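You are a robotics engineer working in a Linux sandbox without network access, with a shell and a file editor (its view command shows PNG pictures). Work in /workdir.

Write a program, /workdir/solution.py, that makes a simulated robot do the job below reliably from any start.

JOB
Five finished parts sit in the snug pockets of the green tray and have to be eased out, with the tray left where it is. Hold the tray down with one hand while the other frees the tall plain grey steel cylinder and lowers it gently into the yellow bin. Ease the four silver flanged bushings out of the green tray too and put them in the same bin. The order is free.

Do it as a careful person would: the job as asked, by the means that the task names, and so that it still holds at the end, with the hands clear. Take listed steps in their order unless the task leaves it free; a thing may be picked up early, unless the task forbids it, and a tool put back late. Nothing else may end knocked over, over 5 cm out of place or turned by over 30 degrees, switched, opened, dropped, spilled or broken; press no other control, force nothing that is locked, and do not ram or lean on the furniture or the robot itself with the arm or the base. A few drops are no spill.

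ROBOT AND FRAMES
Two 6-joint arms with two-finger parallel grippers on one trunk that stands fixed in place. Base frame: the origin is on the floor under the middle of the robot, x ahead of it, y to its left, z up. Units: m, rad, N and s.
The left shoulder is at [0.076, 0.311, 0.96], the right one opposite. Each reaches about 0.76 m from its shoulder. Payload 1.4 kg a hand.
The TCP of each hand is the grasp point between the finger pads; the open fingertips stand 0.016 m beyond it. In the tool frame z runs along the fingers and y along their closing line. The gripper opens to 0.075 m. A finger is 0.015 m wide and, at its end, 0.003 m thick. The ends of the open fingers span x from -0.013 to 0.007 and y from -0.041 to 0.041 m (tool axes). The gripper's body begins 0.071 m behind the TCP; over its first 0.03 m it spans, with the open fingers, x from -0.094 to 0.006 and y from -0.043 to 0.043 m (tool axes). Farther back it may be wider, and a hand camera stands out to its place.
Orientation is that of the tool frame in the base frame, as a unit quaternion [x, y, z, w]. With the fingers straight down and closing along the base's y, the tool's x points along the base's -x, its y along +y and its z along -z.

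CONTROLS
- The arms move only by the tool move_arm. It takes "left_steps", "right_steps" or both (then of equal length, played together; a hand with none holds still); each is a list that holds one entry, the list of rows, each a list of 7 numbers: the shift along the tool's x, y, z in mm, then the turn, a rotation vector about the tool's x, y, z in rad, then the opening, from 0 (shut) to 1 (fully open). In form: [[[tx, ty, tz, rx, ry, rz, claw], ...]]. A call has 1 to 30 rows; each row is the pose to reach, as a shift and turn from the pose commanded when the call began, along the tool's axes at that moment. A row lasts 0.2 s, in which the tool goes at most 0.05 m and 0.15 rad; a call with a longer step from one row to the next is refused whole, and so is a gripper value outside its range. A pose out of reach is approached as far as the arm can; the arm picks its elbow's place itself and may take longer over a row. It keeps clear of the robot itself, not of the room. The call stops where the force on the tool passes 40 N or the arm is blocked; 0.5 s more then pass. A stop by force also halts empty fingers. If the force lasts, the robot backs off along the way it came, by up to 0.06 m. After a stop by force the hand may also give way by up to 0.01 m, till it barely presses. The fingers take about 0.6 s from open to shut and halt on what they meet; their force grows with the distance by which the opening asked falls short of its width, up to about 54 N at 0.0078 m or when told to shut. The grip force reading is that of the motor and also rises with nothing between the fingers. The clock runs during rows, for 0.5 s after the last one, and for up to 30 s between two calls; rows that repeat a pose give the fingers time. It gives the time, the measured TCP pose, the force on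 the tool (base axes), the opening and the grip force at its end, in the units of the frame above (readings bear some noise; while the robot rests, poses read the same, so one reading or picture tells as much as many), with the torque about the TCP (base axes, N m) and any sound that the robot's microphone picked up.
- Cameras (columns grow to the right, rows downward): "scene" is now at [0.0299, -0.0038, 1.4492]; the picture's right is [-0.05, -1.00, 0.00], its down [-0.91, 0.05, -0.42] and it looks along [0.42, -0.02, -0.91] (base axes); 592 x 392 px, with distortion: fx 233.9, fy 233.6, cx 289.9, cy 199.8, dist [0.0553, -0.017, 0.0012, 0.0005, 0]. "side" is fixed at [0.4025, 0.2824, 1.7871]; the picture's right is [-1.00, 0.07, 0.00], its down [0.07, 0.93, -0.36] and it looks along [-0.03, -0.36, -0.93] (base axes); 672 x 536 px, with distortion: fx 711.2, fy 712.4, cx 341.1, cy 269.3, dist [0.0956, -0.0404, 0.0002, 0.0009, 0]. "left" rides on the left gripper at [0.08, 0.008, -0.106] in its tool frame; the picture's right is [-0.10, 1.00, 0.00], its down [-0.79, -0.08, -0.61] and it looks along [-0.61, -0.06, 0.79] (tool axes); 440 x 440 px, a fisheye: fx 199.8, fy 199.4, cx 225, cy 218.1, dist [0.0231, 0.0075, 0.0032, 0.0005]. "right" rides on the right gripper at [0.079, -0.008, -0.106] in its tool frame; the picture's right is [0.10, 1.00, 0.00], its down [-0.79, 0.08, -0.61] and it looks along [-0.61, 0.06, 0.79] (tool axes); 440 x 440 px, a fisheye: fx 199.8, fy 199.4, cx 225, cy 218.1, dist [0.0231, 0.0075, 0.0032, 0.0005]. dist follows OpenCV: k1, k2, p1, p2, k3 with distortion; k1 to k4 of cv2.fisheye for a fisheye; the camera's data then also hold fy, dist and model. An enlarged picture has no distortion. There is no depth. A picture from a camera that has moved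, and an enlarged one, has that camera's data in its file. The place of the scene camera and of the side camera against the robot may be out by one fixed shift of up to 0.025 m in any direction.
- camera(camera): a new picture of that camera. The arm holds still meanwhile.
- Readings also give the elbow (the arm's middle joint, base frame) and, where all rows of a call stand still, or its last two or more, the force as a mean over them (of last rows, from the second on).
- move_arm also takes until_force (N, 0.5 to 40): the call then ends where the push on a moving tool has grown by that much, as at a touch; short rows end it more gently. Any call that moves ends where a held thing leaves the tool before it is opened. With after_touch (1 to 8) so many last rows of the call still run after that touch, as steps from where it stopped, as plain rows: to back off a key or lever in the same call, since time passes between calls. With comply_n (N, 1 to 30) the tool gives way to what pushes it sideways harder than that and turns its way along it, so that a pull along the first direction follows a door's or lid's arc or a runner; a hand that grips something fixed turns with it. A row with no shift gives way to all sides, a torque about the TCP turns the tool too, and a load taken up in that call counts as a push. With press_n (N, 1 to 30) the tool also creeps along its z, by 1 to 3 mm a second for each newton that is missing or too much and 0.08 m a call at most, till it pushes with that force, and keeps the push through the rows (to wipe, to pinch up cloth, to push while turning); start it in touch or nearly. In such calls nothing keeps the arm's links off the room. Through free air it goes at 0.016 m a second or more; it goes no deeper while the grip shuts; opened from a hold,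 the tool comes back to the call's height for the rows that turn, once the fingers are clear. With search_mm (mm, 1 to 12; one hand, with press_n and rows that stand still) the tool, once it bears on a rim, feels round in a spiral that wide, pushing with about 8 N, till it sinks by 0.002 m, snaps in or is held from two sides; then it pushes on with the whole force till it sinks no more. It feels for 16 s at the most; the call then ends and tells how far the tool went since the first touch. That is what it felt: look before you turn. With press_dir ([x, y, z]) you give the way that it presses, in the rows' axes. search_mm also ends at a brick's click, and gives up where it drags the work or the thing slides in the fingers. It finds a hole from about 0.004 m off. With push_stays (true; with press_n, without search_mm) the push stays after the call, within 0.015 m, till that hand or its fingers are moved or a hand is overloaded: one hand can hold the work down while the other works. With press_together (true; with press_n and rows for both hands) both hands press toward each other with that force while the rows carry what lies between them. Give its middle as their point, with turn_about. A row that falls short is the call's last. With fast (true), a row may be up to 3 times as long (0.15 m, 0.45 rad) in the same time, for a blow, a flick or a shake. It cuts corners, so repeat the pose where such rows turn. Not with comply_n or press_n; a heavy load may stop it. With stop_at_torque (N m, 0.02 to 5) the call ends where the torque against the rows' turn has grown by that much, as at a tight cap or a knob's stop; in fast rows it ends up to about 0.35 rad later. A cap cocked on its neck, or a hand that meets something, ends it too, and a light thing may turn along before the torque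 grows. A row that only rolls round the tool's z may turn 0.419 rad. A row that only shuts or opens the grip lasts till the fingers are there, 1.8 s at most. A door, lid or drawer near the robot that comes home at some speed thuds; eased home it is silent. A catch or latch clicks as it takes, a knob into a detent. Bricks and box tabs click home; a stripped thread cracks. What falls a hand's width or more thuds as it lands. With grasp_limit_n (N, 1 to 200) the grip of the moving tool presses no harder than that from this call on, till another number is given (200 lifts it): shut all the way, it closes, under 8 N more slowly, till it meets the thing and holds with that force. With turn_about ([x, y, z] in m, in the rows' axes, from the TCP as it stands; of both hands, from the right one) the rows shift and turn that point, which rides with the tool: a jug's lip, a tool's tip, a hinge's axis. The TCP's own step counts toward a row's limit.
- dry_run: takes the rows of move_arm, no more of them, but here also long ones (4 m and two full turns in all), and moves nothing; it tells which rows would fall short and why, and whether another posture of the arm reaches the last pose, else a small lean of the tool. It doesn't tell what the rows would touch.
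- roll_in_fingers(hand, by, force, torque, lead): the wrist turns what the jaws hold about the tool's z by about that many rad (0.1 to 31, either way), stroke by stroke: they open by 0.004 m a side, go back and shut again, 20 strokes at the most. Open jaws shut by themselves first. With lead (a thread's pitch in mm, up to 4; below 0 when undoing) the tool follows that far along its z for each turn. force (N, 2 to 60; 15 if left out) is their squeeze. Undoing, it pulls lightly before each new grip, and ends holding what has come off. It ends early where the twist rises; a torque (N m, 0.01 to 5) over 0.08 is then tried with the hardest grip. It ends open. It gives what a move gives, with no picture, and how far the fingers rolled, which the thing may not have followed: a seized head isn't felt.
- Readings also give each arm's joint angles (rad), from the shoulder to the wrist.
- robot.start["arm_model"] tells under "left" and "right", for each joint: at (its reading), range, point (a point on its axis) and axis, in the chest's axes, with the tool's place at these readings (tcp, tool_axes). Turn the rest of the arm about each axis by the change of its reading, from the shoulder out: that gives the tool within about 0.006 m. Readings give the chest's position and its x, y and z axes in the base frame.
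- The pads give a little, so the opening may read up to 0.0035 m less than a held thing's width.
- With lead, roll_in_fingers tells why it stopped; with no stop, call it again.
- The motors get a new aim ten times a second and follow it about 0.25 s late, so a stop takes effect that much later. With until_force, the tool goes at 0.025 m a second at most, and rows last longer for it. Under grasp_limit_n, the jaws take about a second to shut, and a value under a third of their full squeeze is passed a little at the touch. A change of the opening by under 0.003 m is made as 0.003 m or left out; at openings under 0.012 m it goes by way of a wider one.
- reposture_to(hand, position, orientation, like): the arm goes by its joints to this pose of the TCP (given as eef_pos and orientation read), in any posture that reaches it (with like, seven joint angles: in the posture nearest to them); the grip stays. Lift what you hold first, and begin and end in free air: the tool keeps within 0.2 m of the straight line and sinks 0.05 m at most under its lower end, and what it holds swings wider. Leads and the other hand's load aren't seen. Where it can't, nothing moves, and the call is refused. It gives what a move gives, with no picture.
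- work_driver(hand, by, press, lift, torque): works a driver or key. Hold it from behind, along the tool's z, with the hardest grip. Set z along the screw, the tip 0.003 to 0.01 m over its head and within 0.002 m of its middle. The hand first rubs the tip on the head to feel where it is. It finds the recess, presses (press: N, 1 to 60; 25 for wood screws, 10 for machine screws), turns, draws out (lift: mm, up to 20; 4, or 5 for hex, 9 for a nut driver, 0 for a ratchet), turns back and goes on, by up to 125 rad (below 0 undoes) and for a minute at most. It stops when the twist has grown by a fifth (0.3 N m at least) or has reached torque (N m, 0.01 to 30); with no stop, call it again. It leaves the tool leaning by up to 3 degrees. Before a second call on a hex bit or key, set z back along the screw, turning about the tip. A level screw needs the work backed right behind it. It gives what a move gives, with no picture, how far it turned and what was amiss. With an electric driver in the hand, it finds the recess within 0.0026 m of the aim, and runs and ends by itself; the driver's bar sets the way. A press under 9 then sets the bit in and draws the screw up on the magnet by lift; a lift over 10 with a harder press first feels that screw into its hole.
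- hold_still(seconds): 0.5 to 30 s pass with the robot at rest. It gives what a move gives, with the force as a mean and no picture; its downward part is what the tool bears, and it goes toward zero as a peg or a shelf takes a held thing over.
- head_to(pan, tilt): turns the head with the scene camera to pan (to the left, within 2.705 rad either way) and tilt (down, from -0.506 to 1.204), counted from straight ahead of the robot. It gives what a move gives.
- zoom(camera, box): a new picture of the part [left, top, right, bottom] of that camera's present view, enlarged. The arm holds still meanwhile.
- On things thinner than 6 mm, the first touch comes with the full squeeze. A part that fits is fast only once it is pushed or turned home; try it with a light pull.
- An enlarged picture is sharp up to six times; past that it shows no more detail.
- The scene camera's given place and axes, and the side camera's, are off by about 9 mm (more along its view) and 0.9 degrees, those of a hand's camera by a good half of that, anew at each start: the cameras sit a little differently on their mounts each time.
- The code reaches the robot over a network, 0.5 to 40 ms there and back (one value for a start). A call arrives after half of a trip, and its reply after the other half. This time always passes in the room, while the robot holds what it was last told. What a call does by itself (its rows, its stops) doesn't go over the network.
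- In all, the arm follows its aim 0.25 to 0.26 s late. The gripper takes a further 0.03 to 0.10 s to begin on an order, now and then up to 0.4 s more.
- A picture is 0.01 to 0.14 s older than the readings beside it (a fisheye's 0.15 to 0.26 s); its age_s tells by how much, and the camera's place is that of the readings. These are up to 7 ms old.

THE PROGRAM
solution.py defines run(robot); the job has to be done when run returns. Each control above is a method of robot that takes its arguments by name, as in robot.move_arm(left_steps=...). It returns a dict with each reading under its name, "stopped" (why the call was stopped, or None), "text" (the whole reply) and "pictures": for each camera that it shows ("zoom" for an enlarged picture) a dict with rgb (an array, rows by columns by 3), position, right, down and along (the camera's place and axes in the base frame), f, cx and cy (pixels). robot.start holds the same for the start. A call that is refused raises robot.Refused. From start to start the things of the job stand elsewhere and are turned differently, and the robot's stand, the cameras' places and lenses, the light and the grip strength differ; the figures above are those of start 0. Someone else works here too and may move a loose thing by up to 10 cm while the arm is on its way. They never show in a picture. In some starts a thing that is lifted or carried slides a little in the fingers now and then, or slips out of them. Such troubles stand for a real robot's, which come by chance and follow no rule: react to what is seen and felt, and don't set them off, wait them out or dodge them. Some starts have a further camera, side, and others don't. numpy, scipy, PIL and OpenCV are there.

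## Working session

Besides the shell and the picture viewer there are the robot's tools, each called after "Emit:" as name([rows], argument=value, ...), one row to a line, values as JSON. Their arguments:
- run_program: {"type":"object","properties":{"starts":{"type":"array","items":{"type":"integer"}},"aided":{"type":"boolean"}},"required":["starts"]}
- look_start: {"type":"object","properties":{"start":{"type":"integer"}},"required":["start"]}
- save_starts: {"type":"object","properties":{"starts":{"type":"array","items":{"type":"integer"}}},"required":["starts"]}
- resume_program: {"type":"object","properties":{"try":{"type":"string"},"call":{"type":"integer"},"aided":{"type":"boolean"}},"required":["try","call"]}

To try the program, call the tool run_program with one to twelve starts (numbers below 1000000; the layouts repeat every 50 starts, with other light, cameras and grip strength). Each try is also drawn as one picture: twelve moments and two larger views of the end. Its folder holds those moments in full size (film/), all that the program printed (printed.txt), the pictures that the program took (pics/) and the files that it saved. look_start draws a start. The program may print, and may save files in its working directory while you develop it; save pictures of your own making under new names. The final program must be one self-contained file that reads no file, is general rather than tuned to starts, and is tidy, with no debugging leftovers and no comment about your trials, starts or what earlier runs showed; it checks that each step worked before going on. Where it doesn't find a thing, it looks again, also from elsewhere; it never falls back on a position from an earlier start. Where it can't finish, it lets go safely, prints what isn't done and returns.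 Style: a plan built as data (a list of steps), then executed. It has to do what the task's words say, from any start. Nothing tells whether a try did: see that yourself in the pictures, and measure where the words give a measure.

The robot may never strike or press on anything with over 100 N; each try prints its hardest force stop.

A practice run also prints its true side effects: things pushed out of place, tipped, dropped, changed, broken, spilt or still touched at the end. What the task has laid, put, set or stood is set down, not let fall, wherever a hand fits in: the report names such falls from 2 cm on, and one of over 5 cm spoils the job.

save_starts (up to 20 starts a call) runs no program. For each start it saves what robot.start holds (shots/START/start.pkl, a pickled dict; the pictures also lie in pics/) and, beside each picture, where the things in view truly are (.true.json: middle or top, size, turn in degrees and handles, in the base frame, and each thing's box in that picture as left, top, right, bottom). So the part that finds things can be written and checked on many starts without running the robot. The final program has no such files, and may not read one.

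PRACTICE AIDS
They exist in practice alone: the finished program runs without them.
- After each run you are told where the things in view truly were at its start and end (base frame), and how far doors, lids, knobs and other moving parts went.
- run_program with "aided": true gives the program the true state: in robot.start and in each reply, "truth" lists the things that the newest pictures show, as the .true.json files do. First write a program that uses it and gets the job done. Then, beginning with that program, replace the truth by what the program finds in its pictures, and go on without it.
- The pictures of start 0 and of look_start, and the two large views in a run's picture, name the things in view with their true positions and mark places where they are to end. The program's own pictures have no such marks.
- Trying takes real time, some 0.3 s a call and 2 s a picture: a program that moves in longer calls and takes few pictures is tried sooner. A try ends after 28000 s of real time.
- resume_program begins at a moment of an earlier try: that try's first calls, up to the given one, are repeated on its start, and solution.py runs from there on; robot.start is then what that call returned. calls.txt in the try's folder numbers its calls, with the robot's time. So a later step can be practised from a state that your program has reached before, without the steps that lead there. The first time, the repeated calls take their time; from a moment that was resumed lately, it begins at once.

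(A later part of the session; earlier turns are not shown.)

```bash
cd /workdir/src; cat p4_plan.py; cat debug.py
```

```text
# ------------------------------------------------------------------ choosing poses and ways

class Setback(Exception):
    """A step did not work out."""


# A tool pose for work at a spot, both in the frame of a thing. The hand comes down from rise above
# it, with its fingers that far open; margin is the least by which it clears things and its own limits.
Stance = namedtuple("Stance", "hand thing form rise opening load spot pose tilt cost margin", defaults=[0.0])
TILTS = np.radians([-20, -10, 0, 10, 20, 30, 40, 48, 55])
PRESS = 6.0       # N with which the tray is held down
RELAY_COST, NO_ROOM = 5.0, 12.0
BIN_SPOTS = lattice(np.arange(-2, 3) * 0.0205, np.linspace(-0.084, 0.079, 11), [FLOOR])
PLATFORM = block(frame(), (-0.2, -0.47, 0.82), (0.16, 0.47, 0.885), margin=0.008)
LEVER = np.array([0.5, 0.5, 0.35, 0.24, 0.17, 0.08])   # m that the hand goes for a radian of each joint


def cheapest(stances, key):
    best = {}
    for stance in stances:
        if key(stance) not in best or stance.cost < best[key(stance)].cost:
            best[key(stance)] = stance
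    return best


def fields(stances, *names):
    return [np.array([getattr(stance, name) for stance in stances]) for name in names]


def grasp(stance):
    return stance.hand, stance.tilt


def spot_of(stance):
    return tuple(stance.spot)


def crowding(apart, form, neighbour):
    """Cost of two parts resting so far apart; only the flanges of bushings may overlap."""
    overlap = form.radius + neighbour.radius + 0.005 - apart
    cost = 300 * overlap.clip(0) + 0.5 * np.exp(overlap.clip(max=0) / 0.006)
    return np.where(overlap > 0.0085 * (form is neighbour is UPRIGHT[BUSHING]), NO_ROOM, cost)


@functools.cache
def packings(count):
    """The sets of spots on which so many bushings fit into the bin, and the crowding of each set."""
    pairs = crowding(cdist(BIN_SPOTS, BIN_SPOTS), UPRIGHT[BUSHING], UPRIGHT[BUSHING])
    sets, costs = np.zeros((1, 0), int), np.zeros(1)
    for _ in range(count):
        costs = costs[:, None] + pairs[sets].sum(1)
        row, more = np.nonzero((costs < NO_ROOM) & (np.arange(len(pairs)) > sets.max(1, initial=-1)[:, None]))
        sets, costs = np.c_[sets[row], more], costs[row, more]
    return sets, costs


def grip_pose(form, heading, tilt, sideways=0.0):
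    """The tool's pose in the frame under a part."""
    axes = turn(vec(np.cos(heading) * sideways, np.sin(heading) * sideways, 0)) @ attitude(heading, tilt)
    return frame(vec(0, 0, form.tips + 0.009 * np.cos(tilt) + 0.008 * np.sin(tilt)) - axes @ PINCH, axes)


def stretch(a, b):
    return np.linspace(a, b, 2 + int(norm((b - a) * LEVER) / 0.01))


def explore(ends, targets, free):
    """Some free trail of joint angles between two ends, by growing a tree from each toward the targets; or None."""
    def grow(tree, target):
        trail = tree[norm(([known[-1] for known in tree] - target) * LEVER, axis=1).argmin()]
        line = stretch(trail[-1], target)
        while len(line) > 1 and not (clear := free(stretch(line[0], line[-1]))).all():
            line = line[:max(1, min(clear.argmin(), len(line)) - 1)]
        tree.append(trail + [line[-1]])
        return np.array_equal(line[-1], target)

    trees = [[[end]] for end in ends]
    for target, (first, second) in itertools.product([ends[0], *targets], (trees, trees[::-1])):
        grow(first, target)
        if grow(second, first[-1][-1]):
            return trees[0][-1] + trees[1][-1][-2::-1]
    return None


def shortest(nodes, lengths, free):
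    """The corners of the shortest free way from the first node to the second."""
    @functools.cache
    def passable(a, b):
        return free(stretch(nodes[a], nodes[b])).all()

    while (onward := dijkstra(lengths, indices=1, return_predecessors=True)[1])[0] >= 0:
        trail = [0]
        while trail[-1] != 1:
            trail.append(onward[trail[-1]])
        blocked = [(a, b) for a, b in itertools.pairwise(trail) if not passable(a, b)]
        if not blocked:
            return nodes[trail[1:]]
        for a, b in blocked:
            lengths[a, b] = lengths[b, a] = 0
    raise Setback("every way is blocked")


class Planner:
    """Finds stances and ways that the arms reach without touching anything."""

    def __init__(self, belief, arms, parts):
        self.belief, self.arms, self.parts = belief, arms, parts
        self.fences, self.shunned, self.dice = [PLATFORM], [], np.random.default_rng(0)
        self.bench_spots = np.zeros((0, 3))

    def support(self, name):
        return self.belief.tool(name, self.arms[name].joints) if name in SIDE else self.belief.thing(name)

    def place(self, part):
        """A part's middle and axis in the room."""
        return carry(self.support(part.on), part.middle), self.support(part.on)[:3, :3] @ part.axis

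    def transfer(self, part, on):
        middle, axis = self.place(part)
        part.on, part.middle, part.axis = on, carry(inv(self.support(on)), middle), axis @ self.support(on)[:3, :3]

    def lay(self, part, middle, axis):
        """Notes where in the room a part has been found."""
        part.on, part.middle, part.axis, part.lost = "bench", carry(inv(self.support("bench")), middle), axis, False
        for name, half in (("tray", TRAY / 2 + 0.01), ("bin", BIN / 2)):
            if (np.abs(carry(inv(self.support(name)), middle)) < half)[:2].all():
                self.transfer(part, name)

    def envelopes(self, part, margin=0.0):
        """Upright cylinders round the drums of a part."""
        middle, axis = self.place(part)
        level, upright = norm(axis[:2]), abs(axis[2])
        for radius, low, high in part.kind.drums:
            length = (high - low) / 2
            half = UP * (length * upright + radius * level)
            yield block(frame(middle + axis * (low + length)), -half, half, margin + 0.003,
                        min(radius + length * level, math.hypot(radius, length)))

    def fence_off_background(self):
        """Keeps the arms out of the unsurveyed room behind the tray."""
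        tray = self.belief.thing("tray")
        behind = -np.sign(carry(inv(tray), np.zeros(3))[1])
        toward_bin = np.sign((inv(tray) @ self.belief.thing("bin"))[0, 3])
        self.fences = [PLATFORM, block(tray, (-0.6 * toward_bin, 0.17 * behind, 0), (0.03 * toward_bin, 0.6 * behind, 1))]

    def solids(self, without=None, margin=0.0, walls=True):
        tray, box = self.belief.thing("tray"), self.belief.thing("bin")
        out = [block(self.belief.thing("bench"), (-2, -2, -1), (2, 2, 0))] + self.fences
        x, y, z = TRAY * [0.5, 0.5, 1]
        if walls:
            out += [block(tray, (i * PITCH - WALL / 2, -y, 0), (i * PITCH + WALL / 2, y, z), margin) for i in range(-2, 3)]
            out += [block(tray, (-x, i * PITCH - WALL / 2, 0), (x, i * PITCH + WALL / 2, z), margin) for i in range(-1, 2)]
        out += [block(box, low, high) for low, high in BIN_WALLS]
        resting = [part for part in self.parts if part is not without and part.on not in SIDE]
        return out + [solid for part in resting for solid in self.envelopes(part, margin)]

    def room(self, hand, q, gap, solids, laden=False, other=False):
        """Clearance of each row of joint angles from each solid and, last, from the other arm."""
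        centres, radii = self.belief.balls(hand, q, gap)
        radii = radii + 0.006 * (radii > 0.011)
        part = self.arms[hand].part
        if laden and part:
            form = UPRIGHT[part.kind]
            centres = np.concatenate([centres, carry(self.belief.tool(hand, np.atleast_2d(q)), [part.middle])], 1)
            radii = np.r_[radii, math.hypot(form.radius, form.height / 2)]
        gaps = [(distance(solid, centres) - radii).min(1) for solid in solids]
        if other:
            partner = self.arms[OTHER[hand]]
            gaps.append(self.apart(centres, radii, *self.belief.balls(OTHER[hand], partner.joints, partner.gap)))
        return np.array(gaps).T

    @staticmethod
    def apart(centres, radii, other_centres, other_radii):
        between = cdist(centres.reshape(-1, 3), other_centres.reshape(-1, 3)) - np.tile(other_radii, len(other_centres))
        return (between.min(1).reshape(centres.shape[:2]) - radii).min(1) - 0.006

    def descent(self, stance):
        """Joint angles from above a stance down to it."""
        pose = self.belief.thing(stance.thing) @ stance.pose
        return np.array([self.belief.joints(stance.hand, raised(pose, height))
                         for height in np.linspace(stance.rise, 0, 2 + int(stance.rise / 0.06))])

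    def rank(self, batch, solids):
        """The stances of a batch (a Stance of arrays) that the hand can come down to, best first."""
        q = self.descent(batch)
        play = np.minimum(q - JOINT_LOW, JOINT_HIGH - q).min(0)
        costs = batch.cost + np.exp(-play.clip(0) / 0.15).sum(1) + 0.3 * q[-1, :, 4] ** 2 + 0.1 * q[-1, :, 5] ** 2
        margins = (play * [0.1, 0.1, 0.04, 0.1, 0.1, 0.1]).min(1)
        keep = np.flatnonzero(margins > -0.002)
        room = np.full((len(keep), 1), np.inf)
        for level in q[::-1]:
            room = np.minimum(room, self.room(batch.hand, level[keep], batch.opening, solids))
            keep, room = keep[room.min(1) > -0.002], room[room.min(1) > -0.002]
        lead = batch.load * compliance(batch.hand, q[-1, keep])[1]
        costs = costs[keep] + np.exp(-room / 0.006).sum(1) + 8 * (lead / MOST_LEAD) ** 6
        margins = np.min([margins[keep], room.min(1), (MOST_LEAD - lead) / 2], axis=0)
        poses = batch.pose[keep]
        if batch.thing != "bin":
            to_bin = inv(self.belief.thing("bin")) @ self.belief.thing(batch.thing)
            for height in (0.025, batch.rise):
                eyes = (to_bin @ raised(poses, height) @ self.arms[batch.hand].mount)[:, :3, 3]
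                costs += hits_bin(eyes, carry(to_bin, batch.spot[keep]), beyond=False)
        for failed in self.shunned:
            if (failed.hand, failed.thing) == (batch.hand, batch.thing):
                costs += 3 * (norm((poses - failed.pose)[:, :3] * [1, 1, 1, 15], axis=(1, 2)) < 0.5)
        return [Stance(*batch[:6], batch.spot[keep[i]], poses[i], batch.tilt[keep[i]], costs[i], margins[i])
                for i in np.argsort(costs)]

    def bearing(self, hand, thing, spots):
        """Heading from the arm's base to each spot, in the thing's frame."""
        away = spots - carry(inv(self.belief.thing(thing)), arm_base(hand))
        return np.arctan2(away[..., 1], away[..., 0])

    def grips(self, hand, part, form, thing, feet):
        """Stances in which a hand grips a part that rests on one of these frames of the tray or the bench."""
        if form.lying:
            index, heading, tilt, sideways = lattice(range(len(feet)), [0, np.pi], TILTS, np.linspace(-0.6, 0.6, 7)).T
        else:
            index, heading, tilt, sideways = lattice(range(len(feet)), np.radians(range(-110, 111, 10)), TILTS, [0]).T
        feet = feet[index.astype(int)]
        spots = feet[:, :3, 3]
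        poses = feet @ grip_pose(form, heading + (0 if form.lying else self.bearing(hand, thing, spots)), tilt, sideways)
        costs = 1.5 * np.arccos(-poses[:, 2, 2].clip(-1, 1)) ** 2 + 5 * poses[:, 2, 1] ** 2
        opening = FULL_OPENING if thing == "bench" else form.opening + 0.008 * (not part.seated)
        return self.rank(Stance(hand, thing, form, 0.065, opening, part.kind.weight, spots, poses, tilt, costs), self.solids(part))

    def bin_crowding(self, form):
        return sum((crowding(norm((BIN_SPOTS - part.middle)[:, :2], axis=1), form, part.footing()[0])
                    for part in self.parts if part.on == "bin"), np.zeros(len(BIN_SPOTS)))

    def bin_stances(self, hand, kind, form):
        """Stances over the free spots of the bin's floor and over its bushings, some of them leaning sideways."""
        spots = BIN_SPOTS[self.bin_crowding(form) < NO_ROOM]
        tops = [part.middle + UP * UPRIGHT[kind].height / 2 for part in self.parts
                if part.on == "bin" and part.kind is kind is BUSHING and not part.footing()[0].lying]
        spots = np.vstack([spots, *(top for top in tops if (norm(tops - top, axis=1) < 0.035).sum() == 1)])
        spots = spots[(np.abs(spots) + form.radius + 0.007 < BIN / 2)[:, :2].all(1)]
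        leans = [0] if form is UPRIGHT[CYLINDER] else [-0.36, -0.18, 0, 0.18, 0.36]
        index, heading, tilt, sideways = lattice(range(len(spots)), np.radians(range(0, 360, 15)), TILTS, leans).T
        spots = spots[index.astype(int)]
        poses = frame(spots + vec(0, 0, 0.02 * np.abs(sideways))) @ grip_pose(form, heading, tilt, sideways)
        return self.rank(Stance(hand, "bin", form, BIN[2] + 0.02, form.opening, kind.weight, spots, poses, tilt, 0), self.solids())

    def touchdowns(self, stances, tilt):
        """The best of these stances, shifted so that a part gripped at this tilt settles on the spot when let go."""
        form = stances[0].form
        spots, poses, costs = fields(stances, "spot", "pose", "cost")
        feet = poses @ inv(grip_pose(form, 0, tilt))
        up = feet[:, :3, 2]
        lean = np.arcsin(np.abs(feet[:, 2, 0])) if form.lying else np.arccos(up[:, 2].clip(-1, 1))
        foot = spots + form.radius * (unit(up * [1, 1, 0]) * (1 - np.cos(lean))[:, None] + vec(0, 0, np.sin(lean)))
        head = carry(self.belief.thing("bin"), foot + 0.7 * form.height * up)
        solids = self.solids()
        fits = (lean < form.lean) & (np.min([distance(solid, head) for solid in solids], axis=0) > 0.52 * form.width)
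        extra = 6 * (lean / form.lean) ** 2
        best = np.flatnonzero(fits)[np.argsort((costs + extra)[fits])[:150]]
        poses = frame(foot - feet[:, :3, 3]) @ poses
        return self.rank(stances[0]._replace(spot=spots[best], pose=poses[best], tilt=tilt + 0 * best, cost=extra[best]), solids)

    def awkwardness(self, hand, part, tilts):
        """How ill these tilts suit the grips that a hand has on a part."""
        form, foot = part.footing()
        options = {grip.tilt for grip in self.grips(hand, part, form, part.on, foot[None]) if grip.margin > 0}
        return (12 * (tilts[:, None] - list(options)) ** 2).min(1, initial=RELAY_COST + 2)

    def packing_costs(self, form, waiting):
        """For each spot of the bin, how crowded it is and how much a part there hinders those that wait."""
        later = UPRIGHT[BUSHING]
        columns = [block(self.belief.thing("bin"), spot, spot + UP * form.height, 0.005, form.width / 2) for spot in BIN_SPOTS]
        costs = np.full((len(BIN_SPOTS),) * 2, NO_ROOM)
        for hand in SIDE:
            stances = [s for s in self.bin_stances(hand, BUSHING, later) if s.margin > 0.002]
            if stances and waiting:
                spots, poses, tilts, own = fields(stances, "spot", "pose", "tilt", "cost")
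                room = self.room(hand, self.belief.joints(hand, self.belief.thing("bin") @ poses), later.opening, columns)
                own = own + 12 * poses[:, 2, 1] ** 2 + np.mean([self.awkwardness(hand, part, tilts) for part in waiting], 0)
                np.minimum.at(costs, cdist(spots, BIN_SPOTS).argmin(1), own[:, None] + NO_ROOM * (room < 0))
        costs += self.bin_crowding(later)[:, None] + crowding(cdist(BIN_SPOTS, BIN_SPOTS), form, later)
        sets, among = packings(len(waiting))
        totals = np.array([(column[sets].sum(1) + among).min() for column in costs.clip(max=NO_ROOM).T])
        return dict(zip(map(tuple, BIN_SPOTS), totals - totals.min() + self.bin_crowding(form)))

    def bin_goals(self, part, form):
        """Stances in the bin for each hand and tilt of grip."""
        def packed(stances):
            return [s._replace(cost=s.cost + packing.get(spot_of(s), NO_ROOM)) for s in stances]

        packing = self.packing_costs(form, [p for p in self.parts if p is not part and p.on != "bin"])
        goals = []
        for hand in SIDE:
            stances = packed(self.bin_stances(hand, part.kind, form))
            goals += [goal for tilt in TILTS if stances for goal in packed(self.touchdowns(stances, tilt))]
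        return goals

    def bench_stances(self, part, form):
        """Stances of both hands over the free spots of the bench and the crossings of the tray's walls."""
        def clear(spots, solids):
            gaps = [distance(solid, carry(bench, spots)) for solid in solids]
            return spots[np.min(gaps, axis=0, initial=1) + np.zeros(len(spots)) > form.radius + 0.018]

        bench = self.belief.thing("bench")
        spots = clear(self.bench_spots, [block(self.belief.thing(name), -size / 2, size / 2) for name, size in (("tray", TRAY), ("bin", BIN))])
        if not form.lying:
            spots = np.vstack([spots, carry(inv(bench) @ self.belief.thing("tray"), lattice([-PITCH, 0, PITCH], [0], TRAY[2:]))])
        spots = clear(spots, [solid for p in self.parts if p.on in ("bench", "tray") and p is not part for solid in self.envelopes(p)])
        turns = turn(vec(0, 0, np.radians(range(0, 180 if form.lying else 1, 30))))
        return [s for hand in SIDE for s in self.grips(hand, part, form, "bench", frame(spots[:, None], turns).reshape(-1, 4, 4))]

    def destinations(self, part, form, margin):
        """For each hand and tilt of grip, where to take the part: to the bin, or first to the bench."""
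        in_bin, on_bench = self.bin_goals(part, form), self.bench_stances(part, form)
        sure = cheapest([s for s in in_bin if s.margin > margin + 0.003], grasp)
        onward = cheapest([s._replace(cost=s.cost + sure[grasp(s)].cost) for s in on_bench
                           if s.margin > margin + 0.005 and grasp(s) in sure], spot_of)
        relays = [s._replace(cost=s.cost + onward[spot_of(s)].cost + RELAY_COST + 3 * (s.spot[2] > FLOOR))
                  for s in on_bench if spot_of(s) in onward]
        return cheapest([s for s in in_bin + relays if s.margin > margin], grasp)

    def holds(self, hand):
        """Stances in which the shut fingers stand in an empty pocket or, at arm's length, lie on its near wall."""
        taken = [part.middle[:2] for part in self.parts if part.on == "tray"]
        spots = POCKETS[cdist(POCKETS[:, :2], taken).min(1) > 0.04]
        index, heading, tilt, roll = lattice(range(len(spots)), np.radians(range(-70, 71, 10)),
                                             np.radians([0, 15, 25, 35, 45, 52, 58, 65]), np.radians([-90, -50, 0, 50, 90])).T
        spots = spots[index.astype(int)]
        heading = heading + self.bearing(hand, "tray", spots)
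        axes, ahead = attitude(heading, tilt, roll), vec(np.cos(heading), np.sin(heading), 0)
        on_floor = spots + 0.006 * ahead * np.tan(tilt)[:, None]
        on_wall = spots - 0.018 * ahead / np.abs(ahead).max(1, keepdims=True) + UP * (TRAY[2] - FLOOR - 0.004)
        holds = []
        for tips, extra, walls in ((on_floor, 0, True), (on_wall, np.where(tilt > 0.85, 3, np.inf), False)):
            batch = Stance(hand, "tray", None, 0.06, 0.0, PRESS, spots, frame(tips - axes @ FINGERTIP, axes), tilt, 1.5 * tilt ** 2 + extra)
            holds += [s for s in self.rank(batch, self.solids(margin=0.005, walls=walls)) if s.margin > 0 and s.cost < np.inf]
        if holds and self.arms[hand].load < 0:
            holds.append(self.arms[hand].stance._replace(cost=min(hold.cost for hold in holds) - 1.5))
        return holds

    def hold_beside(self, grip, holds):
        """The best of these holds that leaves room for the gripping hand, or None."""
        hand = OTHER[grip.hand]
        q = self.belief.joints(hand, self.belief.thing("tray") @ np.array([hold.pose for hold in holds]))
        room = self.apart(*self.belief.balls(hand, q, 0.0), *self.belief.balls(grip.hand, self.descent(grip), 0.06)) - 0.012
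        costs = np.where(room > 0, [hold.cost for hold in holds] + 2 * np.exp(-np.abs(room) / 0.012), np.inf)
        return holds[costs.argmin()]._replace(cost=costs.min()) if np.isfinite(costs.min()) else None

    def route(self, part):
        """The best hold on the tray (None for a part on the bench), grip and destination; None if there is no way."""
        form, foot = part.footing()
        goals = self.destinations(part, form, 0.0)
        options = []
        for hand in SIDE:
            grips = [g for g in self.grips(hand, part, form, part.on, foot[None]) if g.margin > 0 and grasp(g) in goals]
            grips.sort(key=lambda g: g.cost + goals[grasp(g)].cost)
            holds = self.holds(OTHER[hand]) if grips and part.on == "tray" else []
            least = min((hold.cost for hold in holds), default=0)
            for grip in grips:
                goal = goals[grasp(grip)]
                if any(option[0] < grip.cost + goal.cost + least for option in options):
                    break
                hold = self.hold_beside(grip, holds) if holds else None
                if hold or part.on != "tray":
                    options.append((grip.cost + goal.cost + (hold.cost if hold else 0), hold, grip, goal))
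        return min(options, key=lambda option: option[0])[1:] if options else None

    def crowded(self, stance):
        """Whether the other arm, as it stands, is in the way of a stance."""
        return self.room(stance.hand, self.descent(stance), stance.opening, [], laden=True, other=True).min() < 0.02

    def viewpoints(self, hand, point, height):
        """Joint angles from which the hand's camera overlooks a point from at least this height, best first."""
        heading, tilt, heights = lattice(np.radians([0, -35, 35]), np.radians([-15, 0, 15, 30, 45]), height + np.arange(3) * 0.05).T
        axes = attitude(heading + self.bearing(hand, "bench", point), tilt)
        spots = np.tile(point * [1, 1, 0], (len(tilt), 1))
        poses = frame(spots - axes[:, :, 2] * (heights / np.cos(tilt))[:, None], axes)
        solids = [solid if solid is PLATFORM else solid._replace(margin=0.03) for solid in self.solids()]
        stances = self.rank(Stance(hand, "bench", None, 0.0, FULL_OPENING, 0.0, spots, poses, tilt, tilt + 5 * heights), solids)
        return [self.descent(s)[0] for s in stances if s.margin > 0 and not self.crowded(s)]

    def low_near_bin(self, hand, q):
        """Whether the arm would be where the bin could stand if someone shifted it."""
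        zone = block(self.belief.thing("bin"), BIN * [-0.5, -0.5, 0], BIN * [0.5, 0.5, 0.98], rounding=0.11)
        return self.room(hand, q, self.arms[hand].gap, [zone], laden=True)[:, 0] < 0

    def way(self, hand, goal):
        """Corners of a short way through free air to these joint angles."""
        def free(q):
            needed = np.minimum(margin, (end_room - 0.003 + 0.12 * cdist(q * LEVER, ends * LEVER)[..., None]).min(1))
            return (self.room(hand, q, arm.gap, solids, laden=True, other=True) > needed).all(1)

        arm, solids, dice = self.arms[hand], self.solids(), self.dice
        ends = np.array([arm.joints, goal])
        end_room = self.room(hand, ends, arm.gap, solids, laden=True, other=True)
        near = dice.choice(ends, 500)
        shifts = dice.random((500, 1)) * (dice.normal(0.1 * UP, 0.08, (500, 3)) - 0.15 * vec(np.cos(near[:, 0]), np.sin(near[:, 0]), 0))
        targets = angles(hand, frame(shifts) @ chain(hand, near)[0]) + dice.random((500, 1)) ** 2 * dice.normal(0, 0.5, (500, 6))
        for margin in (0.03, 0.02, 0.008):
            if trail := explore(ends, targets.clip(JOINT_LOW, JOINT_HIGH), free):
                along = np.vstack([stretch(a, b) for a, b in itertools.pairwise(trail)])
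                above = angles(hand, raised(chain(hand, ends)[0][:, None], np.array([0.04, 0.08, 0.12])))
                q = np.vstack([along[::8], dice.choice(along, 40) + dice.normal(0, 0.15, (40, 6)), targets[:30], *above])
                nodes = np.vstack([ends, *trail[1:-1], q[in_range(q) & free(q)]])
                low = self.low_near_bin(hand, nodes)
                return shortest(nodes, cdist(nodes * LEVER, nodes * LEVER) * (1 + 2 * (low | low[:, None])) + 0.04, free)
        raise Setback(f"the {hand} arm finds no free way")




# ---- DEBUG
import pickle, time, traceback, copy
np.set_printoptions(precision=1, suppress=True, linewidth=220)
LOG, CALLS, SEEN = [], [], []
def D(*a): LOG.append(f"{len(CALLS):3d} " + " ".join(str(x) for x in a))
def wrap(cls, name):
    def deco(f):
        old = getattr(cls, name); setattr(cls, name, lambda self, *a, **k: f(old, self, *a, **k))
    return deco
@wrap(Body, "call")
def _(old, s, control, **k):
    r = old(s, control, **k); CALLS.append((control, "", k, r))
    if r.get("stopped") or any("reach" in x for x in r) or "sound" in r["text"] or "heard" in r["text"]: D("!!", r["text"][:1500] if r.get("stopped") else [(a, b) for a, b in r.items() if not a.startswith(("left_", "right_", "text", "pict", "chest", "head", "truth"))])
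    if "truth" in r and control in ("camera", "zoom"):
        now = {}
        for t in r["truth"]:
            if t["name"] in ("steel blank", "flanged bushing", "parts bin") or t["name"] == "pocket tray" and t["size"][1] > .1:
                key = (t["name"][:3], tuple(t["centre"]), t.get("yaw") if t["name"][0] == "p" else None, t.get("tilt"))
                if key not in s.__dict__.setdefault("_t", set()): s._t.add(key); D("   TRUTH", key)
    return r
@wrap(Body, "slide")
def _(old, s, hand, pose, pace, **k):
    old(s, hand, pose, pace, **k); r = CALLS[-1][3]
    D("  slide", hand, "z %.1f" % ((pose[2, 3] - s.belief.thing("bench")[2, 3]) * 1000), "err", (s.tool(hand)[:3, 3] - pose[:3, 3]) * 1000, "defl", ((angles(hand, s.arms[hand].aim) - s.arms[hand].joints) * 1000).round(), "F", r[hand + "_contact_force"], "gap", s.arms[hand].gap)
@wrap(Body, "travel")
def _(old, s, hand, q, **k):
    old(s, hand, q, **k); D(" travel", hand, "t", CALLS[-1][3]["t"], "err", (s.tool(hand)[:3, 3] - s.belief.tool(hand, q)[:3, 3]) * 1000, "gap", s.arms[hand].gap)
@wrap(Belief, "learn")
def _(old, s, picture, name, sighting, **k):
    c0 = inv(s.thing(name)) @ s.camera(picture); t0 = s.thing(name); ok = old(s, picture, name, sighting, **k); c1 = inv(s.thing(name)) @ s.camera(picture)
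    m = inv(picture.mount) if picture.mount is not None else np.eye(4)
    D("   learn", picture.camera, name, ok, sighting.matched, "%.2f" % sighting.share, "news", ((inv(sighting.pose) @ m)[:3, 3] - (c0 @ m)[:3, 3]) * 1000, "left", ((inv(sighting.pose) @ m)[:3, 3] - (c1 @ m)[:3, 3]) * 1000, "thing", (s.thing(name)[:3, 3] - t0[:3, 3]) * 1000)
    return ok
@wrap(Body, "observe")
def _(old, s, picture, name, *a, **k):
    e = s.expected(picture, name); ok = old(s, picture, name, *a, **k)
    if not ok: D("   NOT SEEN", picture.camera, name)
    SEEN.append(dict(call=picture.n, name=name, ok=ok, before=e, after=s.expected(picture, name), screens=picture.screens, world=s.belief.camera(picture), mount=picture.mount, bench=s.belief.thing("bench"),
                     parts=[(p.kind.name, p.on, *s.planner.place(p)) for p in s.parts]))
    return ok
@wrap(Body, "picture")
def _(old, s, *a, **k):
    p = old(s, *a, **k); p.n = len(CALLS); return p
@wrap(Planner, "route")
def _(old, s, part, *a):
    t0 = time.process_time(); out = old(s, part, *a)
    D("ROUTE", part.kind.name, part.on, *[f"| {x.hand} {x.thing} {x.spot * 1000} tilt {np.degrees(x.tilt):.0f} side {np.degrees(x.pose[2, 1]):.0f} cost {x.cost:.1f}" for x in out or [] if x], "%.1fs" % (time.process_time() - t0))
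    return out
@wrap(Worker, "release")
def _(old, s, x):
    p = s.arms[x.hand].part; old(s, x)
    D("PUT", p.kind.name, f"{x.hand} {x.thing} {x.spot * 1000} tilt {np.degrees(x.tilt):.0f} lean {np.degrees(np.arccos(min(1, (x.pose @ inv(grip_pose(x.form, 0, x.tilt)))[2, 2]))):.0f} cost {x.cost:.1f} margin {x.margin * 1000:.1f} believed", p.middle * 1000)
@wrap(Worker, "touch_down")
def _(old, s, x):
    h = old(s, x); D("  TOUCH %.1f" % (h * 1000)); return h
LOC = []
_refine = refine_part
def refine_part(views, *a):
    out = _refine(views, *a); D("   refine", len(views), "%.2f" % out[0], out[1] * 1000, (out[2] * 100).round())
    if not LOC or LOC[-1]["views"][-1][0] != views[-1][0].n:
        s = WORKER[0]; LOC.append(dict(views=[(p.n, c, p.screens) for p, c in views], kind=a[0].name, tray=s.belief.thing("tray"), bin=s.belief.thing("bin"), parts=[(p.kind.name, p.on, *s.planner.place(p), p.lost) for p in s.parts]))
    return out
WORKER = []
@wrap(Body, "__init__")
def _(old, s, r): old(s, r); WORKER.append(s)
@wrap(Planner, "lay")
def _(old, s, p, m, a): old(s, p, m, a); D("FOUND", p.kind.name, p.on, m * 1000, p.middle * 1000, "tilt %.0f" % np.degrees(np.arccos(a[2])), "tray", s.belief.thing("tray")[:3, 3] * 1000)
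_init = Setback.__init__
def _i(s, *a): D("SETBACK", *a); _init(s, *a)
Setback.__init__ = _i
_run = run
def run(robot):
    try: _run(robot)
    except Exception: D(traceback.format_exc()); print(traceback.format_exc()[-200:])
    open("dbg.txt", "w").write("\n".join(LOG) + "\n"); pickle.dump((robot.start, CALLS), open("log.pkl", "wb")); pickle.dump(SEEN, open("seen.pkl", "wb")); pickle.dump(LOC, open("loc.pkl", "wb")); pickle.dump(SNAPS, open("snaps.pkl", "wb"))
```

```bash
cd /workdir/src; cat ed.py snap.py drops.py topple.py; awk 'length > 120 {n++} END {print n}' core.py; awk 'length > 130 {n++} END {print n}' core.py; python -m pyflakes core.py 2>&1 | head; python -m pycodestyle --max-line-length=120 core.py 2>&1 | head -3; python -m black --version; python --version; cat ../dev/lg.sh; ls ../dev; ls ..
```

```text
def sub(f,*pairs):
    s=open('/workdir/src/'+f).read()
    for a,b in pairs:
        assert s.count(a)==1,(f,a,s.count(a))
        s=s.replace(a,b)
    open('/workdir/src/'+f,'w').write(s)
def between(f,a,b,new):
    s=open('/workdir/src/'+f).read(); i=s.index(a); j=s.index(b,i) if b else len(s)
    open('/workdir/src/'+f,'w').write(s[:i]+new+s[j:])

def snapshot(s):
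    S = lambda x: x and tuple(tuple(v) if i == 2 and v else v for i, v in enumerate(x))
    return copy.deepcopy(dict(state=s.belief.state, cover=s.belief.cover, spots=s.planner.bench_spots,
        parts=[(p.kind.name, p.on, p.middle, p.axis, p.seated, p.lost) for p in s.parts],
        arms={h: dict(vars(a), part=a.part and s.parts.index(a.part) + 1, grip=S(a.grip), stance=S(a.stance)) for h, a in s.arms.items()}))
def restore(robot, d):
    s = Worker.__new__(Worker); s.robot, s.belief = robot, Belief(); s.belief.state, s.belief.cover = d["state"], d["cover"]; WORKER.append(s)
    s.parts = [Part(CYLINDER if p[0][0] == "s" else BUSHING, *p[1:]) for p in d["parts"]]
    forms = [*UPRIGHT.values(), *LYING.values(), FLANGE_UP]
    S = lambda x: x and Stance(*x)._replace(form=x[2] and min(forms, key=lambda f: norm(np.array(f, float)[:5] - np.array(x[2], float)[:5])))
    s.arms = {h: Arm(**dict(a, part=a["part"] and s.parts[a["part"] - 1], grip=S(a["grip"]), stance=S(a["stance"]))) for h, a in d["arms"].items()}
    s.planner = Planner(s.belief, s.arms, s.parts); s.planner.bench_spots = d["spots"]; s.planner.fence_off_background()
    s.attempted, s.surveyed, s.finger_views, s.tray_views = None, True, {h: [0] * 3 for h in SIDE}, []; s.overview = s.picture("scene"); return s
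SNAPS = []
@wrap(Body, "call")
def _(old, s, *a, **k): SNAPS.append(snapshot(s)); return old(s, *a, **k)

DICE = np.random.default_rng(); DROPS = {}
@wrap(Worker, "pick")
def _(old, s, part, x):
    old(s, part, x); DROPS[part] = n = DROPS.get(part, 0) + 1
    if n == 1 or n == 2 and DICE.random() < .3:
        h = x.hand; d = DICE.normal(0, .012 if DICE.random() < .5 else .03, 3) * [1, 1, 0]
        T = frame(d) @ s.tool(h)
        if s.planner.room(h, s.belief.joints(h, T), .06, s.planner.solids(), True, True).min() > .005 and in_range(s.belief.joints(h, T)): s.slide(h, T, STEADY)
        D("INJECT"); s.set_fingers(h, x.form.opening, 3); s.slide(h, raised(s.tool(h), .03), STEADY); s.set_fingers(h, 0.0, 3)

DICE = np.random.default_rng(); DROPS = {}
@wrap(Worker, "pick")
def _(old, s, part, x):
    old(s, part, x); DROPS[part] = n = DROPS.get(part, 0) + 1
    if n == 1:
        h = x.hand; a, b = s.tool(h)[:3, 3], s.belief.thing("bin")[:3, 3]
        for k in range(3000):
            p = a + (b - a) * DICE.random() + DICE.normal(0, .02, 3); p[2] = .715 + DICE.uniform(.06, .09)
            tilt = x.tilt + DICE.choice([-1, 1]) * DICE.uniform(1.1 - k / 6000, 1.4)
            q = s.belief.joints(h, frame(p, attitude(s.planner.bearing(h, "bench", p) + DICE.normal(0, .5), tilt)))
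            if in_range(q) and s.planner.room(h, q, .06, s.planner.solids(), True, True).min() > .012: break
        else: return
        s.travel(h, q); D("INJECT", p, tilt - x.tilt); s.arms[h].load = 0; s.arms[h].part = None; s.arms[h].opening = .075
        s.slide(h, raised(s.tool(h), .05), STEADY); s.arms[h].part = part; s.set_fingers(h, 0.0, 3)
50
12
python3.13: No module named pyflakes
python3.13: No module named pycodestyle
Python 3.13.15
grep "^ *[0-9]\+ \|^stopped\|Error" /workdir/runs/$1/dbg.txt | grep -v "${2:-learn\|NOT SEEN\|TRUTH}" | cut -c1-${3:-200}
a.py
a_.py
ba.pkl
ba.py
ba2.py
base.py
common.py
creep.py
exp011.py
fing.py
g.py
kin.py
lg.sh
lib1.py
loc.py
loc2.py
loc3.py
loc4.py
loc5.py
lst.py
mk.py
o1.txt
o2.txt
off.py
par.sh
pics.py
q.py
r11.py
replay.py
slips.py
t1.py
t10.py
t11.py
t12.py
t2.py
t3.py
t4.py
t5.py
t5r.py
t6.py
t7.py
t8.py
t9.py
v.py
vis.py
dev
pics
runs
shots
solution.py
src
start0
view
python3.13: No module named black
```

```bash
cd /workdir/src; cp -r /workdir/src /tmp/src_bak_$(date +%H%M); for f in p?_*.py; do awk -v f=$f 'length > 120 {print f ":" NR ": " $0}' $f; done
```

```text
p1_geom.py:31: BIN_RIM, BIN_FOOT, BIN_NOTCH = np.array([(75, 117.5, 125), (72.3, 115, 0), (63, -116.4, 69)]) / 1000   # a corner of each
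p2_vision.py:75:         edges = vec((dx * dx - dy * dy).sum(2), 2 * (dx * dy).sum(2)) / ((dx * dx + dy * dy).sum(2, keepdims=True) + 0.004)
p2_vision.py:77:         return np.float32(np.dstack([cv2.GaussianBlur(edges, (0, 0), 0.7), np.maximum(self.green, self.yellow * vivid)]))
p2_vision.py:140:     + [[((i + 0.5) * PITCH + d, j * PITCH, TRAY[2]) for d in (-0.021, 0.021)] for i in range(-2, 2) for j in (-1, 0, 1)],
p2_vision.py:175:     """Whether sight lines, given in the bin's frame, meet its walls or its floor before, or also beyond, these points."""
p2_vision.py:263:     evidence = np.float32((2 * sample(getattr(picture, look.colour), picture.pixels(ground)) - 0.7) * picture.shows(ground))
p2_vision.py:295:     brightness, green, yellow = (sample(image, picture.pixels(patches)) for image in (picture.brightness, picture.green, picture.yellow))
p2_vision.py:322:     """Points and directions of a part's edges, then of its skin, and their weights as seen from each elevation over x."""
p2_vision.py:336:     seen = ~np.any([(norm(rays[..., :2], axis=-1) < radius - 2e-4) & (np.abs(rays[..., 2] - (low + high) / 2) < (high - low) / 2 - 1e-5)
p2_vision.py:347:     pixels, normals = picture.crossings(frame(middles, np.stack([np.cross(aside, axes), aside, axes], -1)), points, directions)
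p2_vision.py:366:     """The likeliest poses at these middles in one view; two at one spot differ in their axes by more than alike, a cosine."""
p2_vision.py:432:                             + (steps + side)[:, None] * normals[:, None]) for k in (-1.5, 0, 1.5)) for side in (-0.8, 0.8)]
p2_vision.py:450:     fits = [fit_edges(frame(shifts[score.argmax()] + UP * depth), find_edges, (6.5, 4, 2.5), np.array([1] * 3 + [0.015] * 3))
p3_belief.py:17:             return form, frame(self.middle - up * form.height / 2, turn(unit(np.cross(UP, up)) * np.arccos(min(up[2], 1))))
p4_plan.py:144:         self.fences = [PLATFORM, block(tray, (-0.6 * toward_bin, 0.17 * behind, 0), (0.03 * toward_bin, 0.6 * behind, 1))]
p4_plan.py:151:             out += [block(tray, (i * PITCH - WALL / 2, -y, 0), (i * PITCH + WALL / 2, y, z), margin) for i in range(-2, 3)]
p4_plan.py:152:             out += [block(tray, (-x, i * PITCH - WALL / 2, 0), (x, i * PITCH + WALL / 2, z), margin) for i in range(-1, 2)]
p4_plan.py:222:         poses = feet @ grip_pose(form, heading + (0 if form.lying else self.bearing(hand, thing, spots)), tilt, sideways)
p4_plan.py:225:         return self.rank(Stance(hand, thing, form, 0.065, opening, part.kind.weight, spots, poses, tilt, costs), self.solids(part))
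p4_plan.py:242:         return self.rank(Stance(hand, "bin", form, BIN[2] + 0.02, form.opening, kind.weight, spots, poses, tilt, 0), self.solids())
p4_plan.py:258:         return self.rank(stances[0]._replace(spot=spots[best], pose=poses[best], tilt=tilt + 0 * best, cost=extra[best]), solids)
p4_plan.py:269:         columns = [block(self.belief.thing("bin"), spot, spot + UP * form.height, 0.005, form.width / 2) for spot in BIN_SPOTS]
p4_plan.py:275:                 room = self.room(hand, self.belief.joints(hand, self.belief.thing("bin") @ poses), later.opening, columns)
p4_plan.py:276:                 own = own + 12 * poses[:, 2, 1] ** 2 + np.mean([self.awkwardness(hand, part, tilts) for part in waiting], 0)
p4_plan.py:302:         spots = clear(self.bench_spots, [block(self.belief.thing(name), -size / 2, size / 2) for name, size in (("tray", TRAY), ("bin", BIN))])
p4_plan.py:304:             spots = np.vstack([spots, carry(inv(bench) @ self.belief.thing("tray"), lattice([-PITCH, 0, PITCH], [0], TRAY[2:]))])
p4_plan.py:305:         spots = clear(spots, [solid for p in self.parts if p.on in ("bench", "tray") and p is not part for solid in self.envelopes(p)])
p4_plan.py:307:         return [s for hand in SIDE for s in self.grips(hand, part, form, "bench", frame(spots[:, None], turns).reshape(-1, 4, 4))]
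p4_plan.py:324:                                              np.radians([0, 15, 25, 35, 45, 52, 58, 65]), np.radians([-90, -50, 0, 50, 90])).T
p4_plan.py:332:             batch = Stance(hand, "tray", None, 0.06, 0.0, PRESS, spots, frame(tips - axes @ FINGERTIP, axes), tilt, 1.5 * tilt ** 2 + extra)
p4_plan.py:333:             holds += [s for s in self.rank(batch, self.solids(margin=0.005, walls=walls)) if s.margin > 0 and s.cost < np.inf]
p4_plan.py:342:         room = self.apart(*self.belief.balls(hand, q, 0.0), *self.belief.balls(grip.hand, self.descent(grip), 0.06)) - 0.012
p4_plan.py:371:         heading, tilt, heights = lattice(np.radians([0, -35, 35]), np.radians([-15, 0, 15, 30, 45]), height + np.arange(3) * 0.05).T
p4_plan.py:376:         stances = self.rank(Stance(hand, "bench", None, 0.0, FULL_OPENING, 0.0, spots, poses, tilt, tilt + 5 * heights), solids)
p4_plan.py:394:         shifts = dice.random((500, 1)) * (dice.normal(0.1 * UP, 0.08, (500, 3)) - 0.15 * vec(np.cos(near[:, 0]), np.sin(near[:, 0]), 0))
p4_plan.py:395:         targets = angles(hand, frame(shifts) @ chain(hand, near)[0]) + dice.random((500, 1)) ** 2 * dice.normal(0, 0.5, (500, 6))
p4_plan.py:400:                 q = np.vstack([along[::8], dice.choice(along, 40) + dice.normal(0, 0.15, (40, 6)), targets[:30], *above])
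p4_plan.py:403:                 return shortest(nodes, cdist(nodes * LEVER, nodes * LEVER) * (1 + 2 * (low | low[:, None])) + 0.04, free)
p5_work.py:11:     return frame([0.07, 0.53 * side, 1.03] if wide else [0.2, 0.46 * side, 1.02], attitude((1.5 if wide else 0.8) * side, 0))
p5_work.py:62:         rows = [[*(offset(arm.aim, pose) * [1000, 1000, 1000, 1, 1, 1]).tolist(), arm.opening / FULL_OPENING] for pose in poses]
p5_work.py:91:         self.belief.doubt(hand, np.array([0.004] * 3 + [0.012] * 3 + [0.002] * 3) * min(1.0, 0.15 + norm(track[-1] - track[0])))
p5_work.py:97:             q = np.vstack([np.linspace(angles(hand, arm.aim), aims[rows[0]], onset + 1)[1:-1], aims[rows], aims[rows[-1]],
p5_work.py:164:                 cargo = np.vstack([cargo, *(np.r_[middle + axis * form.height * z, form.width * 0.55] for z in (-0.1, 0.25))])
p5_work.py:194:                                    not close_by and sighting.share > 0.75 and self.belief.learn_moved(picture, name, sighting))
p5_work.py:199:             picture = self.close_up(self.overview, np.vstack([square(self.belief.thing(name)[:3, 3] + 0.03 * UP, 0.19) for name in names]))
p5_work.py:234:         guess = self.belief.camera(self.overview) @ guesses(self.overview, name, middle, 0.55, np.radians(range(0, 180, 10)), 1)[0]
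p5_work.py:237:         sighting = sight(view, name, poses + [pose @ frame(rotation=turn(UP * np.pi)) for pose in poses if name == "bin"])
p5_work.py:264:         spots = carry(tray, lattice(np.arange(-0.1, abs(bin_at), 0.025) * np.sign(bin_at), np.arange(-0.05, 0.11, 0.025) * behind, [0]))
p5_work.py:432:         part.middle, part.axis = stance.spot + aside + UP * form.height / 2, unit(part.axis * ([1, 1, 0] if form.lying else UP))
p5_work.py:439:             return part.seated, part.kind is BUSHING, norm(self.planner.place(part)[0] - self.belief.thing("bin")[:3, 3])
```

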